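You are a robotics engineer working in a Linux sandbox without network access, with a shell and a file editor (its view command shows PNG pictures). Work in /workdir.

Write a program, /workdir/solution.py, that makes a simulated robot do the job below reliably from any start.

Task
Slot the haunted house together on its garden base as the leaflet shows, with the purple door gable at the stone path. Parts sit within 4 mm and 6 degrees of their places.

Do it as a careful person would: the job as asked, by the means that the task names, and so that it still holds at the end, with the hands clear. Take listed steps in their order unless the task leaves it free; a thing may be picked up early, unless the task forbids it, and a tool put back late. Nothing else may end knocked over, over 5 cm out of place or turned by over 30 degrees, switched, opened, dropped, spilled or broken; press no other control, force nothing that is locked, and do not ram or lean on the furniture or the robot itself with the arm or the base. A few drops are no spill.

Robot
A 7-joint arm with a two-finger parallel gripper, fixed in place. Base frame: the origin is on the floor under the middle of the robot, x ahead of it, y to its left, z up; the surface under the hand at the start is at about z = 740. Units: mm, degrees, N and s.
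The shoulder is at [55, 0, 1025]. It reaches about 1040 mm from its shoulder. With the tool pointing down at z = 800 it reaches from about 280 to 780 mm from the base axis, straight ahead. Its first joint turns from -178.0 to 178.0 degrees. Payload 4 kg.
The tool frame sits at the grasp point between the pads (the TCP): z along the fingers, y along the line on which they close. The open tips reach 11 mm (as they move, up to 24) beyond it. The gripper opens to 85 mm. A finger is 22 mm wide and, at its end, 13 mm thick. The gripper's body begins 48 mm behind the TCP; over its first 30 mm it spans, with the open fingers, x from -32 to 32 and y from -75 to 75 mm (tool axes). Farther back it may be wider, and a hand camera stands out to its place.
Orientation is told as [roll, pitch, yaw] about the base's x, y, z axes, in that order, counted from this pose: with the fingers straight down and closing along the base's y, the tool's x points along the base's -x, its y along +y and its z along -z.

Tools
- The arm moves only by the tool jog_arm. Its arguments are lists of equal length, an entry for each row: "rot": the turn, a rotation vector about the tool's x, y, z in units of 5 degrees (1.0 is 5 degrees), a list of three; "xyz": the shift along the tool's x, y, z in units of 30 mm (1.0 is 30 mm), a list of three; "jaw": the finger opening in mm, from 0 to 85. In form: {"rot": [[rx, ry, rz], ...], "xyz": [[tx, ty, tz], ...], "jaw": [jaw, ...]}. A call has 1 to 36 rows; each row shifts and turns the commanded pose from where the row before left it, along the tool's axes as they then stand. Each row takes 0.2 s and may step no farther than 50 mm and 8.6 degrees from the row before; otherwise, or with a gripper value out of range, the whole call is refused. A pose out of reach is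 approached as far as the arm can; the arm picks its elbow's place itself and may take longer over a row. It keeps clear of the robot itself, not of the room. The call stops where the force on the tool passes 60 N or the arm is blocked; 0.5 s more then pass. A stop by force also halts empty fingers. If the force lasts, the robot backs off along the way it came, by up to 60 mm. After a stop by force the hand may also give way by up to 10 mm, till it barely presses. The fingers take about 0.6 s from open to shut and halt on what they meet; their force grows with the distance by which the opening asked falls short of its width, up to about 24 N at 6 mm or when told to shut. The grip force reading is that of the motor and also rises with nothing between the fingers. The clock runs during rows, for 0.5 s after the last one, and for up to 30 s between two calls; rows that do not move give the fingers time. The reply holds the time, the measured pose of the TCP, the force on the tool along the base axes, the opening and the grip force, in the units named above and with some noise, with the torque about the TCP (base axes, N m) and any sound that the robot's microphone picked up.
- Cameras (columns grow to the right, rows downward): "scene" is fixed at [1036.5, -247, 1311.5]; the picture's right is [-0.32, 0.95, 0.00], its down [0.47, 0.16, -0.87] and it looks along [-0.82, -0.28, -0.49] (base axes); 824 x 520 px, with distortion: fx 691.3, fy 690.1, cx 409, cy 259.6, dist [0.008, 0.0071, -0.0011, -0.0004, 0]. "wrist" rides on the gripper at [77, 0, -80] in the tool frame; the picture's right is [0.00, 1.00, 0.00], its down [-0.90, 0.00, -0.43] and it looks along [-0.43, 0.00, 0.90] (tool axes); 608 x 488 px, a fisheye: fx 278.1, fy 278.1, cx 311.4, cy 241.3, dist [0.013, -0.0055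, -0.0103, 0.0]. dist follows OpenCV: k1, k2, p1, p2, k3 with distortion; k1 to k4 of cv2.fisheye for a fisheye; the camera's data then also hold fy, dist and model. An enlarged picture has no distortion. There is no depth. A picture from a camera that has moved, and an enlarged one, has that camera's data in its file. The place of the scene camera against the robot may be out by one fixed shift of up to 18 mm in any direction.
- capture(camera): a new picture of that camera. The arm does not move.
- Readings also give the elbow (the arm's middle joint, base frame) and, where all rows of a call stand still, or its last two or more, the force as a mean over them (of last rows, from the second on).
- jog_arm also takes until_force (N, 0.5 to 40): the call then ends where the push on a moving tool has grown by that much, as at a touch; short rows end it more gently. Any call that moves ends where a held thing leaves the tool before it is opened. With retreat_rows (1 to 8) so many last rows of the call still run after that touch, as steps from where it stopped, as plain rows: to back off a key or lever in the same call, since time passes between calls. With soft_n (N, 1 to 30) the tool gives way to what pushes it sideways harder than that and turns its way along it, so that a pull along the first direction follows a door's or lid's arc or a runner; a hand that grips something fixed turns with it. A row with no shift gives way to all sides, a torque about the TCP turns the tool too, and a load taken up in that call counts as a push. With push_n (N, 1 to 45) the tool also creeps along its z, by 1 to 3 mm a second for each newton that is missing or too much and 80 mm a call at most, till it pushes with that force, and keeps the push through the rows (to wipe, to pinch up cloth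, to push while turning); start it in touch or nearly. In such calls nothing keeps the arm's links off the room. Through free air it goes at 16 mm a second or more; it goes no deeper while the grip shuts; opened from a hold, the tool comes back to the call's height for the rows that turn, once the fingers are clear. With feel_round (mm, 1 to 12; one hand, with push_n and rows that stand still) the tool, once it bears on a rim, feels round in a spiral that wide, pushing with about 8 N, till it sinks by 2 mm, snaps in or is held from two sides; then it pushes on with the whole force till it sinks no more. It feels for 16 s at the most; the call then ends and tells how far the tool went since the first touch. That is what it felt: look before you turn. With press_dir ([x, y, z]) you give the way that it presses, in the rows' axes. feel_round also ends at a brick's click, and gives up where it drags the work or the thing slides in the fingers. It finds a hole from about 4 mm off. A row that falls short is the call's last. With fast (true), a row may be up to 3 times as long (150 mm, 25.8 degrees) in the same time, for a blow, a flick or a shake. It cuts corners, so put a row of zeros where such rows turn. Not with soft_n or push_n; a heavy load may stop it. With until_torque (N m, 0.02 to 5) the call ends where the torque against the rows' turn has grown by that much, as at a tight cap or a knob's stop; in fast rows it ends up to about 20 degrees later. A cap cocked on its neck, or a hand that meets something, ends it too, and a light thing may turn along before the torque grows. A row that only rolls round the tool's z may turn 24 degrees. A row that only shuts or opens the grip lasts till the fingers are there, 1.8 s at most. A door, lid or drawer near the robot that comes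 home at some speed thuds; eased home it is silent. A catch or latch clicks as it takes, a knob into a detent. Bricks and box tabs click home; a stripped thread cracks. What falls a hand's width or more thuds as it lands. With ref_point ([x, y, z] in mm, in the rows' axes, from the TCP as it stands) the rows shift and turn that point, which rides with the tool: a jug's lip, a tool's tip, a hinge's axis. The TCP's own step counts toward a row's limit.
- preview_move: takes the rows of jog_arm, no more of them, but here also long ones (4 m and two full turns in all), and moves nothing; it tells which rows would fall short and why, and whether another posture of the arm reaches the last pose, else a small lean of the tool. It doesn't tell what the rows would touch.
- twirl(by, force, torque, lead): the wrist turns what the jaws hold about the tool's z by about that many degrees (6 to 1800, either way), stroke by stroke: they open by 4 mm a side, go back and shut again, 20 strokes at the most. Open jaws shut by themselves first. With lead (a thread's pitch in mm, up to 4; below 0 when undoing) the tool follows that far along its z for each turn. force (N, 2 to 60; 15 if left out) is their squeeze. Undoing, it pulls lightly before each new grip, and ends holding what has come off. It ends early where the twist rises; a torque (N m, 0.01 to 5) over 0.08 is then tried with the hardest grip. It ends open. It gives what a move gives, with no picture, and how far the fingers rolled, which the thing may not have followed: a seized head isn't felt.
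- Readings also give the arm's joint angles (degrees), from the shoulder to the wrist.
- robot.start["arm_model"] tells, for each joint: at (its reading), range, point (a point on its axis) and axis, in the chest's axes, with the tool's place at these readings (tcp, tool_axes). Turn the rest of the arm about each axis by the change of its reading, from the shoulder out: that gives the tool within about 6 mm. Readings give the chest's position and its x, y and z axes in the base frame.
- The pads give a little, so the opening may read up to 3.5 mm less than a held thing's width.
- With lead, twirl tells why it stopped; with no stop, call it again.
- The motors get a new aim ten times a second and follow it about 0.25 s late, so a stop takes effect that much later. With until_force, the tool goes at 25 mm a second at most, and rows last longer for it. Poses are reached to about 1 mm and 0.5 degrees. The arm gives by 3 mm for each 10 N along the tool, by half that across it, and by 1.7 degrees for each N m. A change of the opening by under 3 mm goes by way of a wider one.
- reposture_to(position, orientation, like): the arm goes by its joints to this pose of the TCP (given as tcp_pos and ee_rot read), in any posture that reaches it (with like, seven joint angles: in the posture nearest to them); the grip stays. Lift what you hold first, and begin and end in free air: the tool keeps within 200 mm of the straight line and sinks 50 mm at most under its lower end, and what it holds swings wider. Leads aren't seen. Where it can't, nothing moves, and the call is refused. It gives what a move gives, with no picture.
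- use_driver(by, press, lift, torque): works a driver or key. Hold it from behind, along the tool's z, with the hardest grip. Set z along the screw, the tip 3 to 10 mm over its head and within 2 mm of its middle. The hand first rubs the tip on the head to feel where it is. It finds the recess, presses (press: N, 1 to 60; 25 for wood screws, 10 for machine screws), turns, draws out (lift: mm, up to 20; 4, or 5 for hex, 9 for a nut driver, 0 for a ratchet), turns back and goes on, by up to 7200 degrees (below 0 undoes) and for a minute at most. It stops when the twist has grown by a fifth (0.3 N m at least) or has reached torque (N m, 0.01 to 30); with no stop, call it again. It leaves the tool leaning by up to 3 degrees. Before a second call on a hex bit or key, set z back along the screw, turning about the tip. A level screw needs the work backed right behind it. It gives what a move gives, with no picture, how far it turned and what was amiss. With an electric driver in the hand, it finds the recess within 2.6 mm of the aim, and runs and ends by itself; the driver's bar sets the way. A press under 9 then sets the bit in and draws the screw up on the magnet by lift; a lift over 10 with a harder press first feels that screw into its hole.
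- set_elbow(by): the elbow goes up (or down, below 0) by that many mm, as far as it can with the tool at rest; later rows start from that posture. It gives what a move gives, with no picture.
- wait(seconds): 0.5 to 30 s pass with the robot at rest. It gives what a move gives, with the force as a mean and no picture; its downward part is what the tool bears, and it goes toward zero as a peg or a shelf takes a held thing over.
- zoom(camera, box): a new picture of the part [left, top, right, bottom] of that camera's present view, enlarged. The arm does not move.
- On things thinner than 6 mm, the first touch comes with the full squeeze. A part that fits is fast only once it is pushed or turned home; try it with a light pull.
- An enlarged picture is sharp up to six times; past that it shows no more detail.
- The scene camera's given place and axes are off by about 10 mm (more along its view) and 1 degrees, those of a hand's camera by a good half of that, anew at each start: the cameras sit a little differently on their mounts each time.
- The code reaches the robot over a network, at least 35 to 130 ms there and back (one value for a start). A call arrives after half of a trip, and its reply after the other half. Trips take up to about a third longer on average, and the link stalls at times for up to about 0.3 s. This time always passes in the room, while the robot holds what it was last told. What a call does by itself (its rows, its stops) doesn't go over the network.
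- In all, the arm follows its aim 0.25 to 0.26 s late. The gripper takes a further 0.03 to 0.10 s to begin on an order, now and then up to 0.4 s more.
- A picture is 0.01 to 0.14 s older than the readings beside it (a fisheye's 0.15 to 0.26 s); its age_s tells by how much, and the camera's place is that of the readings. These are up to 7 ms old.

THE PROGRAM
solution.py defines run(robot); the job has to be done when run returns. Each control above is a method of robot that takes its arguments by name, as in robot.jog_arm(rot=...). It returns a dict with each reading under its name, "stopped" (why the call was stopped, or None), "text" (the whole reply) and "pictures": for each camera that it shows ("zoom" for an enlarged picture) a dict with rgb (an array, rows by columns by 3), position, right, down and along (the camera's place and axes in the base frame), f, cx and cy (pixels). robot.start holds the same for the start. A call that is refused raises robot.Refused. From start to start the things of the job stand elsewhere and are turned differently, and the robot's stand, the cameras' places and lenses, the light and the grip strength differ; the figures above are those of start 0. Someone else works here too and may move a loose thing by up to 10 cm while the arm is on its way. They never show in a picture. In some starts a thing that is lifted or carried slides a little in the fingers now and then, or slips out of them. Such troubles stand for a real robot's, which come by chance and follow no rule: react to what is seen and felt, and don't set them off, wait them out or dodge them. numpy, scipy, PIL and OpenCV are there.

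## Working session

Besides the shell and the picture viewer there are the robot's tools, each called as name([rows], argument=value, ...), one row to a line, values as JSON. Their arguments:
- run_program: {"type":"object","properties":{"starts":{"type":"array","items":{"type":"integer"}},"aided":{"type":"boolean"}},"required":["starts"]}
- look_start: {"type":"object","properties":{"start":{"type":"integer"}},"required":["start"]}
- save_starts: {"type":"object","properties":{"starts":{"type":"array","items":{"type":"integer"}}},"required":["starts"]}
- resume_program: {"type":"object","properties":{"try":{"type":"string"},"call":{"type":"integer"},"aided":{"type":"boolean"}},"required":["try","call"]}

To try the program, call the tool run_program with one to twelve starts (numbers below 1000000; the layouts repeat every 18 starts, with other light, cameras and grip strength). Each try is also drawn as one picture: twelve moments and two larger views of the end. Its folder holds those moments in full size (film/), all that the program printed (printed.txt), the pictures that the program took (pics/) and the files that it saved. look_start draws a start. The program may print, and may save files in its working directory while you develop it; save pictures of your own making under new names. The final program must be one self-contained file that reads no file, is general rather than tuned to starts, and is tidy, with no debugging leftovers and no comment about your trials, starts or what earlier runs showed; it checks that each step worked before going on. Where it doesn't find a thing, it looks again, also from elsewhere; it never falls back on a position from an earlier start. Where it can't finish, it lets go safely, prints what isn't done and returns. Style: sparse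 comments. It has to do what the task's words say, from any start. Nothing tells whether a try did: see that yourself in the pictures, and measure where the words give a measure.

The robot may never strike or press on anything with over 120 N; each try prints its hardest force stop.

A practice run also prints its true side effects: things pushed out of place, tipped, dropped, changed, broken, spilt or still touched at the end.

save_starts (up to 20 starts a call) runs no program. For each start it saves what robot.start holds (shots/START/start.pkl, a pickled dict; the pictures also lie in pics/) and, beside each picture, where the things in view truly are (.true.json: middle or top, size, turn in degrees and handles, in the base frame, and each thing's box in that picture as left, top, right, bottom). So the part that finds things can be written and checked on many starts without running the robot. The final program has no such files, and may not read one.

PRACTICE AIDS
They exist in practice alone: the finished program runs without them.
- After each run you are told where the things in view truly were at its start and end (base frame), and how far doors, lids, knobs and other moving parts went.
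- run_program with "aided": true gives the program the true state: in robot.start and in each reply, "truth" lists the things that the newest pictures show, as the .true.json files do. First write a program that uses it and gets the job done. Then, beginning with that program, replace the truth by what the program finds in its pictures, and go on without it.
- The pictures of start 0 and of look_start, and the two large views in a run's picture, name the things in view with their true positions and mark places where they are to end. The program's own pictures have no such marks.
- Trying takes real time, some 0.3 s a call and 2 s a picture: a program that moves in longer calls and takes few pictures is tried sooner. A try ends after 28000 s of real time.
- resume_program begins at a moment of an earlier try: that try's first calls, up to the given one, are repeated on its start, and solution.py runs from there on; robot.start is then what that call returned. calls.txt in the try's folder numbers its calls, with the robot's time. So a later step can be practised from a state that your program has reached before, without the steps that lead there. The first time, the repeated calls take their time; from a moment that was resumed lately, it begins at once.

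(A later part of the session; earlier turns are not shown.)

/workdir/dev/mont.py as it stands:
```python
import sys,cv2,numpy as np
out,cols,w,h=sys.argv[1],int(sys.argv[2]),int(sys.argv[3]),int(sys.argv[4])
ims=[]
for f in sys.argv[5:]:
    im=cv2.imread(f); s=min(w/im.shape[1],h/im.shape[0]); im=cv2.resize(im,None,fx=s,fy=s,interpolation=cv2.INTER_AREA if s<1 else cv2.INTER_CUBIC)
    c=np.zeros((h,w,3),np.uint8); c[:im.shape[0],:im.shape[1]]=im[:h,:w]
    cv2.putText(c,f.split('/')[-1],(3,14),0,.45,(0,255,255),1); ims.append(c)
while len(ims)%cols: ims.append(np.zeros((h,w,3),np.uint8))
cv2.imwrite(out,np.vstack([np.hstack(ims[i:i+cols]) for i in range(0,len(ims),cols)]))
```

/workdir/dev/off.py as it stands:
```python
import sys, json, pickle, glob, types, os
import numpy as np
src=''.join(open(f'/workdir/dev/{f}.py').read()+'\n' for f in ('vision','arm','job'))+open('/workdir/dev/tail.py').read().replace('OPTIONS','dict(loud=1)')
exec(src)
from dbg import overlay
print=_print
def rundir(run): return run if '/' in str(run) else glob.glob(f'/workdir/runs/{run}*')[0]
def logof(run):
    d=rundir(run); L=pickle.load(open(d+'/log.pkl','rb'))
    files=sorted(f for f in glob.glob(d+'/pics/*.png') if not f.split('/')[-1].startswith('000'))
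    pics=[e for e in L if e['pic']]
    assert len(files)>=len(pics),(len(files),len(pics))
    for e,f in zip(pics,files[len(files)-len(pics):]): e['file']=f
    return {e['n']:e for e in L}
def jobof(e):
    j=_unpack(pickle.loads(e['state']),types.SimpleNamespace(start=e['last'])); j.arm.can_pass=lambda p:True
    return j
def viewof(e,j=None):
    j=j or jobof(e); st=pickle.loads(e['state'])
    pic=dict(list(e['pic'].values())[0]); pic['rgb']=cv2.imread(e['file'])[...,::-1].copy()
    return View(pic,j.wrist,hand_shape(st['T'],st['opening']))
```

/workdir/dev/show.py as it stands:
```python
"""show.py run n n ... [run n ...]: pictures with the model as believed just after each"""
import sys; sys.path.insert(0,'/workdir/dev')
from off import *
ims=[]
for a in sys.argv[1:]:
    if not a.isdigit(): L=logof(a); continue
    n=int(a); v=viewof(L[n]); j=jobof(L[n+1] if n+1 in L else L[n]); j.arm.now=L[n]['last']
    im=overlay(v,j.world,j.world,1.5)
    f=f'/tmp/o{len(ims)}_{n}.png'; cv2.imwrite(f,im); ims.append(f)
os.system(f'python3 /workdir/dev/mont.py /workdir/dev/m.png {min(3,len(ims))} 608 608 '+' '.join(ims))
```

```bash
cd /workdir; sed -n 5,30p runs/015_start0/dbg.txt | cut -c1-170; grep -n -A12 "^\[19[0-3] " runs/015_start0/dbg.txt | head -12| cut -c1-170; sed -n '/^\[174 /,/^\[191 /p' runs/015_start17/dbg.txt | cut -c1-170;  python3 dev/slip.py runs/015_start0 | head -8; python3 dev/show.py 015_start0 25 30 34 193 015_start17 58 016_x 2>/dev/null || python3 dev/show.py 015_start0 25 30 34 193 015_start17 58 015_start16 183
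```

```text
[15 20s] plan window gable cost 7 stage 1>0 on base edges False 4 tilt 0 0 cam 0.0 stretch 648 633 twist 76 57
[17 38s]   relocate rack 0.91 [-0.13  0.38  0.    0.    0.    0.05]
[19 40s]   relocate rack 0.90 [ 0.28 -0.24  0.    0.    0.    0.  ]
[20 44s]   at grip False [-0.04 -0.01  0.39 -0.1   0.   -0.02] [-0.2, 0.7, -0.4]
[21 45s]   grip 4.0 20.0 [0.9, 1.0, 1.5]
[22 45s]   hold 0.93 [0.93] [ 0.13 -0.06 -0.06  0.12 -0.01 -0.06]
[22 45s]      truth: est-true [0.1 0.2 0.2] tilt est/true 0.0 0 
[24 47s]   hold 0.93 [0.81 0.86 0.91 0.91 0.93 0.53 0.5  0.4  0.3  0.27 0.22 0.18] [ 0.43 -0.18 -0.63 -0.04  0.08  0.03]
[24 47s]      truth: est-true [-0.2 -0.3 -1. ] tilt est/true 0.1 0 
[26 53s]   relocate base 0.91 [-0.24 -0.01  0.    0.    0.    0.04]
[29 61s]   relocate base 0.89 [ 0.23 -0.15  0.    0.    0.   -0.02]
[30 61s]   hold 0.69 [0.49 0.49 0.49 0.41 0.66 0.69 0.69 0.69 0.69 0.69 0.65 0.65] [ -0.67   0.08 -23.57   0.07  -0.08   0.03]
[30 61s]      truth: est-true [-1.4  0.1 17. ] tilt est/true 0.1 0 <<<<<
[31 64s]   entry [-0.74  0.48 17.24] [-0.05 -0.01 -0.23]
[32 66s]   down True [-0.52  0.58 17.24] [0.1, -0.8, -0.7]
[33 66s]   relocate base 0.88 [-0.11  0.27  0.    0.    0.   -0.02]
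[34 66s]   hold 0.78 [0.41 0.42 0.37 0.39 0.74 0.75 0.76 0.76 0.78 0.78 0.73 0.74] [-0.03  0.28 -0.73 -0.22  0.06 -0.16]
[34 66s]      truth: est-true [-1.6 -0.4 16.8] tilt est/true 0.3 0 <<<<<
[34 66s]   seated True [-0.59  0.08 16.52]
[36 68s]   relocate base 0.88 [ 0.17 -0.24  0.    0.    0.    0.03]
[37 68s]   hold 0.83 [0.41 0.41 0.41 0.39 0.79 0.81 0.83 0.83 0.83 0.83 0.74 0.74] [ 0.11 -0.22  0.51  0.04 -0.06  0.14]
[37 68s]      truth: est-true [-1.5 -0.4 17.4] tilt est/true 0.2 0 <<<<<
[46 79s]   entry [-0.86  0.31 17.03] [ 0.38  0.19 -0.25]
[47 80s]   down True [-0.3  -0.98 17.32] [1.0, 0.2, 0.0]
[48 80s]   relocate base 0.87 [ 0.19 -0.07  0.    0.    0.   -0.13]
[49 80s]   hold 0.79 [0.41 0.41 0.39 0.38 0.41 0.78 0.79 0.79 0.79 0.74 0.73 0.73] [-0.08  0.1  -0.04  0.39 -0.08 -0.11]
136:[190 269s]   entry [ 0.24 -0.21 82.61] [ 0.07  0.12 -0.34]
137:[192 277s]   down True [ 0.34 -0.39  0.91] [0.4, -0.1, 0.4]
138:[193 277s]   relocate base 0.49 [-2.2   0.14  0.    0.    0.    0.08]
139-[194 277s] find base 0.24 0.08 [ 316.1 -556.4  756.6    0.     0.    -5.7]
140-[196 282s] find base 0.39 0.74 [ 323.1 -486.7  756.6    0.     0.   174.5]
141-[197 282s]   hold 0.91 [0.91 0.91 0.91 0.91 0.91 0.39 0.35 0.32 0.28 0.24 0.22 0.18] [-0.24 -0.03 -0.98  0.08 -0.33  0.08]
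142-[197 282s]      truth: est-true [ 0.6 -0.1 -0.1] tilt est/true 0.3 0 
143-[197 282s]   seated False [109.5  -80.68 174.93]
144-[200 292s]   relocate base 0.84 [ 0.44 -0.78  0.    0.    0.   -0.08]
145-[202 295s]   relocate base 0.82 [-0.14  0.39  0.    0.    0.    0.  ]
146-[203 295s]   hold 0.92 [0.89 0.92 0.92 0.92 0.92 0.66 0.34 0.32 0.26 0.24 0.22 0.19] [ 0.49  0.01  1.3  -0.06  0.16 -0.05]
147-[203 295s]      truth: est-true [ 0.9 -0.   0.9] tilt est/true 0.6 0 
[174 293s]   hold 0.75 [0.56 0.5  0.75 0.72 0.71 0.46 0.54 0.53 0.53 0.26 0.22 0.35] [-0.06  0.12 -8.18  0.03  0.21  0.03]
[174 293s]      truth: est-true [0.2 0.6 1.9] tilt est/true 0.3 0 
[174 293s] Setback: the ghost slid in the fingers
[176 298s]   relocate rack 0.89 [0.28 0.28 0.   0.   0.   0.14]
[178 305s]   relocate rack 0.84 [-0.25  0.12  0.    0.    0.   -0.05]
[179 305s]   hold 0.80 [0.47 0.76 0.8  0.77 0.77 0.64 0.67 0.66 0.55 0.41 0.48 0.46] [ 0.02 -0.05  0.28  0.09 -0.31 -0.04]
[179 305s]      truth: est-true [-0.6  0.4  0.6] tilt est/true 0.7 1 
[183 310s]   entry [ 0.03 -0.22 13.8 ] [-0.08 -0.01 -0.02]
[184 313s]   down True [0.14 0.67 1.3 ] [-0.5, -0.1, 0.4]
[185 313s]   relocate rack 0.87 [ 0.09  0.67  0.    0.    0.   -0.03]
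[186 313s]   hold 0.85 [0.52 0.67 0.83 0.84 0.85 0.57 0.72 0.63 0.75 0.3  0.24 0.4 ] [ 0.18  0.24 -1.23  0.03 -0.   -0.05]
[186 313s]      truth: est-true [-0.   0.   0.2] tilt est/true 0.1 0 
[186 313s]   seated True [0.28 0.26 0.07]
[190 321s]   relocate rack 0.88 [ 0.12 -0.33  0.    0.    0.    0.02]
[191 321s]   check 0.85 [ 0.31  0.34  0.37  0.   -0.17  0.06]
015_start0 21 45.2 window gable [-0.1 -0.2 39.8] tilt 0 z 850.8 open 4.0 20.0 [0.9, 1.0, 1.5] 1   
015_start0 23 47.1 window gable [-0.9  0.1 39.2] tilt 0 z 868.2 open 4.0 20.3 [0.3, 0.3, 0.7] 5 uf  
015_start0 25 53.2 window gable [-1.1 -0.6 39.9] tilt 0 z 999.9 open 4.0 20.0 [0.3, -0.2, -0.8] 19   
015_start0 27 58.9 window gable [-1.7 -0.7 81.5] tilt 0 z 892.5 open 4.0 19.5 [-0.3, -0.2, 0.4] 25 uf <<< [-0.6 -0.1 41.6] stopped in row 24: the force on the tool
015_start0 28 60.7 window gable [-1.4 -0.1 80.8] tilt 0 z 907.8 open 4.0 20.1 [0.1, 0.4, -0.5] 6   
015_start0 31 64.0 window gable [-1.6  0.4 81.3] tilt 0 z 892.3 open 4.0 20.6 [0.0, 0.0, 0.4] 4 uf  stopped in row 4: the force on the tool 
015_start0 32 65.5 window gable [-1.5  0.3 81.3] tilt 0 z 892.3 open 4.0 20.7 [0.1, -0.8, -0.7] 17 uf  stopped in row 5: the force on the tool 
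015_start0 35 68.2 window gable [-1.6  0.2 81.4] tilt 0 z 897.4 open 4.0 19.8 [0.1, -0.4, 0.2] 4   Traceback (most recent call last):
  File "/workdir/dev/show.py", line 7, in <module>
    n=int(a); v=viewof(L[n]); j=jobof(L[n+1] if n+1 in L else L[n]); j.arm.now=L[n]['last']
                ~~~~~~^^^^^^
  File "/workdir/dev/off.py", line 20, in viewof
    pic=dict(list(e['pic'].values())[0]); pic['rgb']=cv2.imread(e['file'])[...,::-1].copy()
             ~~~~~~~~~~~~~~~~~~~~~~~^^^
IndexError: list index out of range
```

View /workdir/dev/m.png

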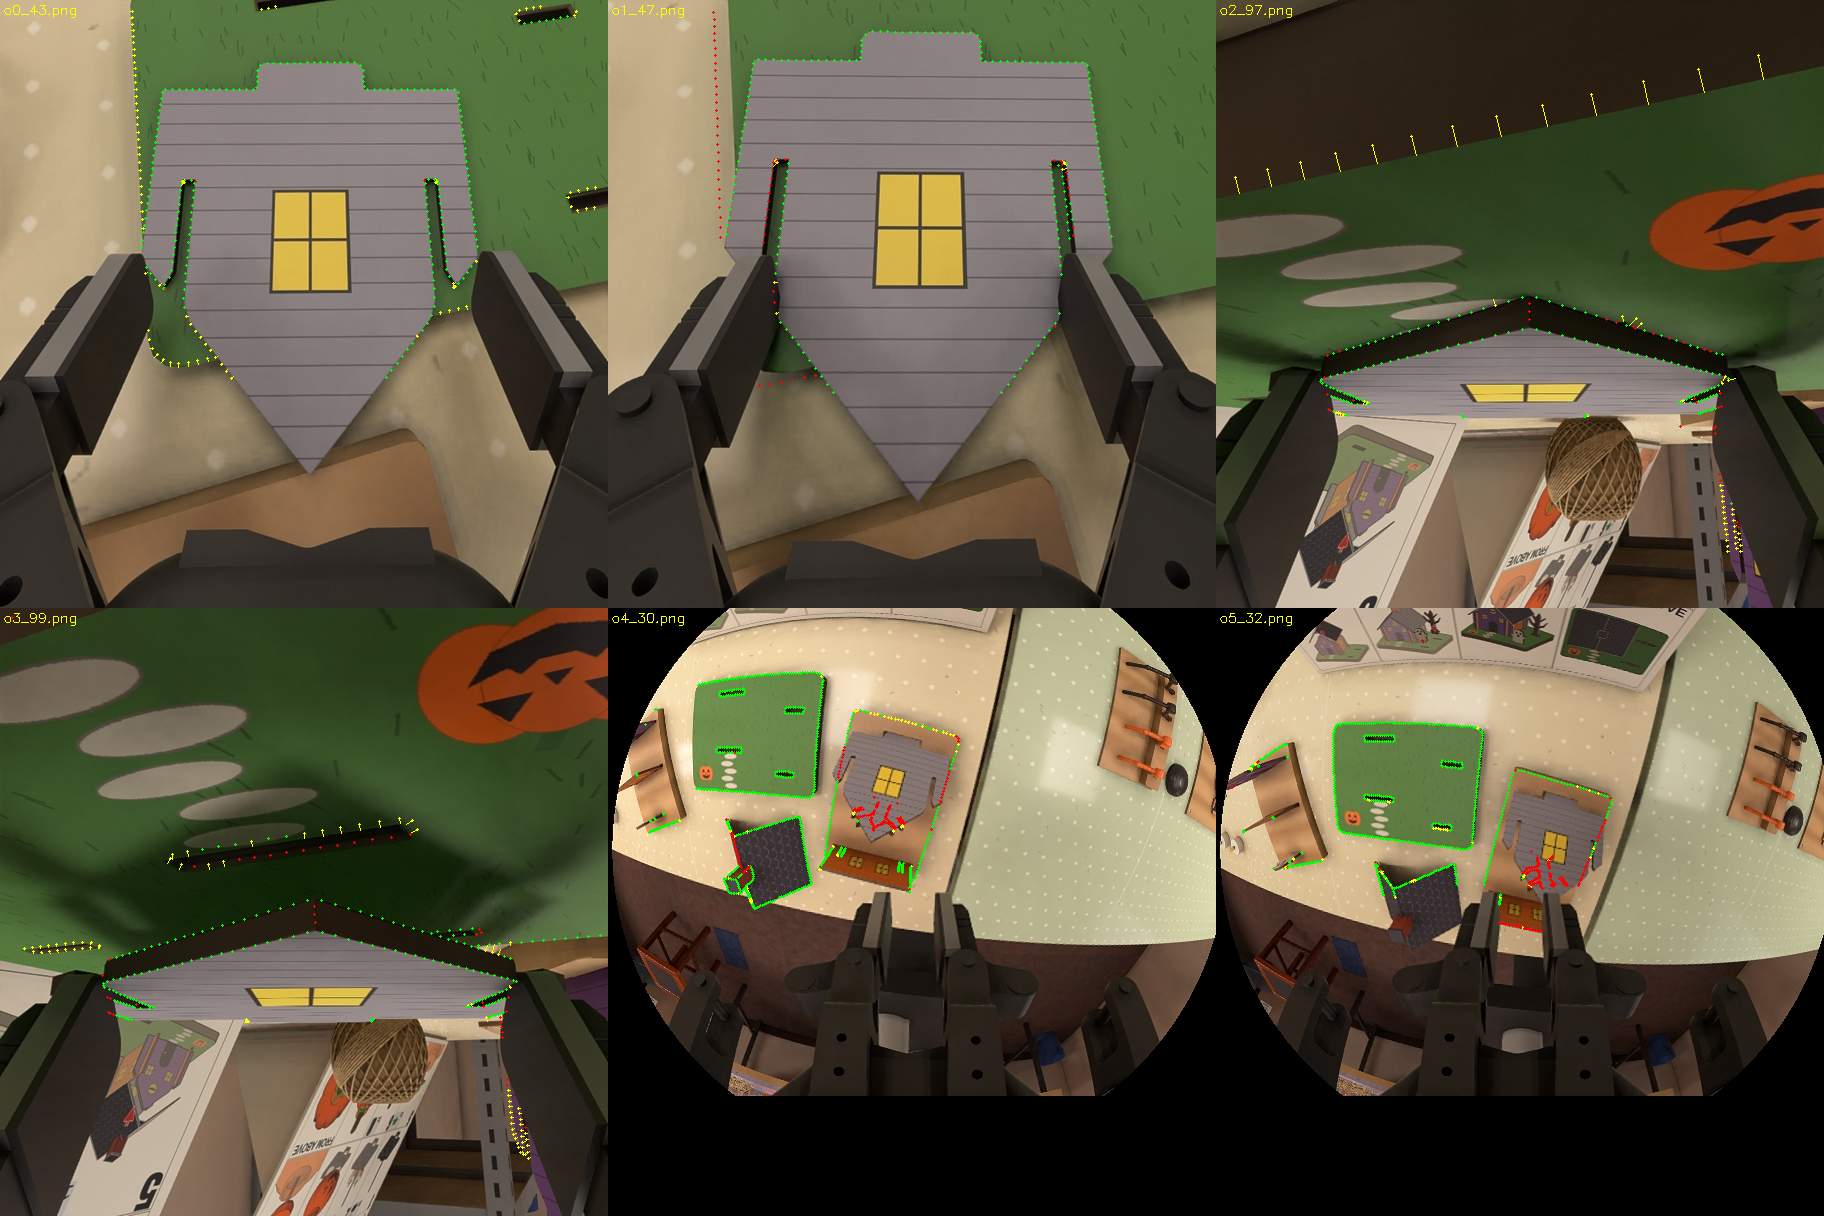

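```bash
cd /workdir; python3 dev/show.py 015_start0 30 193 194 015_start17 58 015_start16 183 181
```

```text
Traceback (most recent call last):
  File "/workdir/dev/show.py", line 7, in <module>
    n=int(a); v=viewof(L[n]); j=jobof(L[n+1] if n+1 in L else L[n]); j.arm.now=L[n]['last']
                ~~~~~~^^^^^^
  File "/workdir/dev/off.py", line 20, in viewof
    pic=dict(list(e['pic'].values())[0]); pic['rgb']=cv2.imread(e['file'])[...,::-1].copy()
             ~~~~~~~~~~~~~~~~~~~~~~~^^^
IndexError: list index out of range
```

View /workdir/dev/m.png

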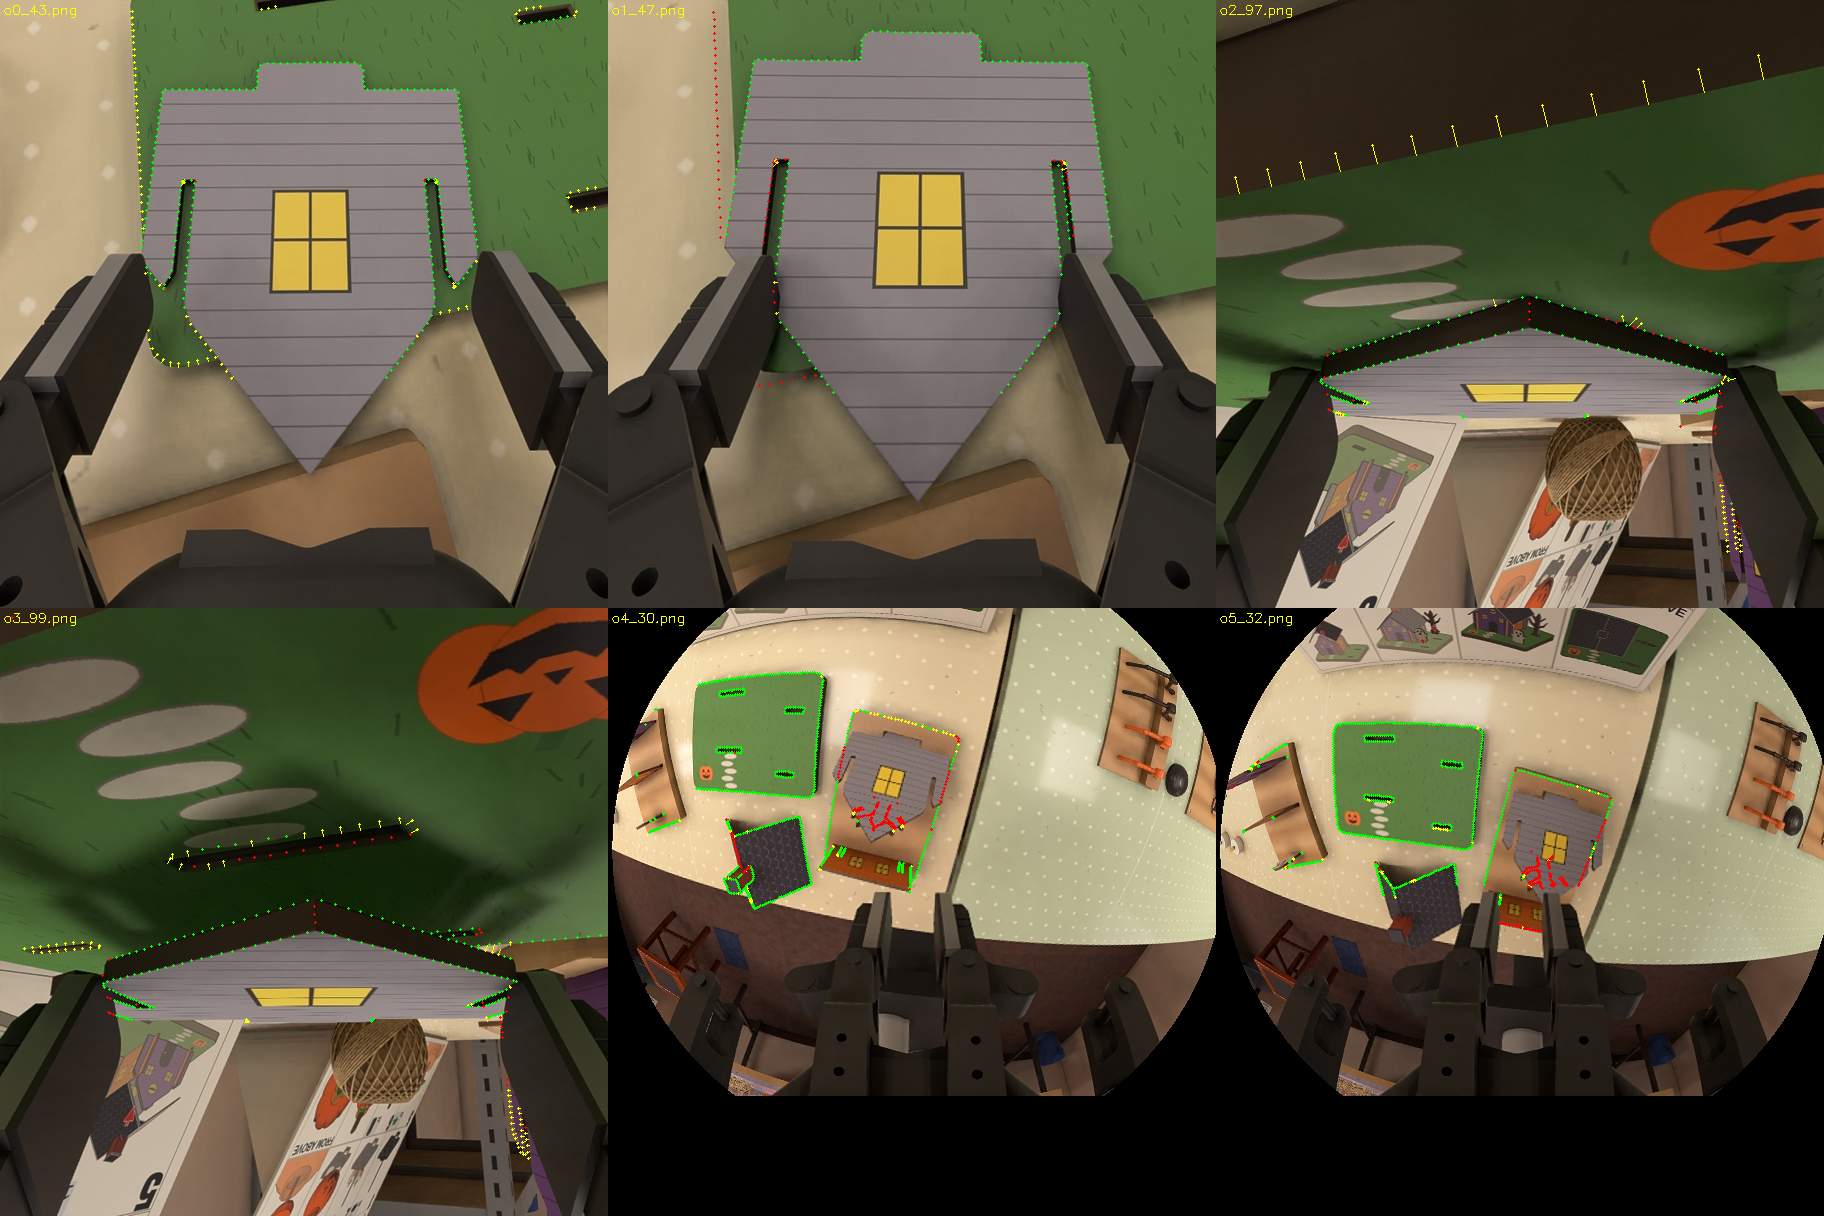

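```bash
cd /workdir; sed -i 's/    n=int(a); v=viewof/    n=max(k for k in L if k<=int(a) and L[k]["pic"]); v=viewof/' dev/show.py; python3 dev/show.py 015_start0 30 193 194 015_start17 58 015_start16 183 182
```

```text
(no output)
```

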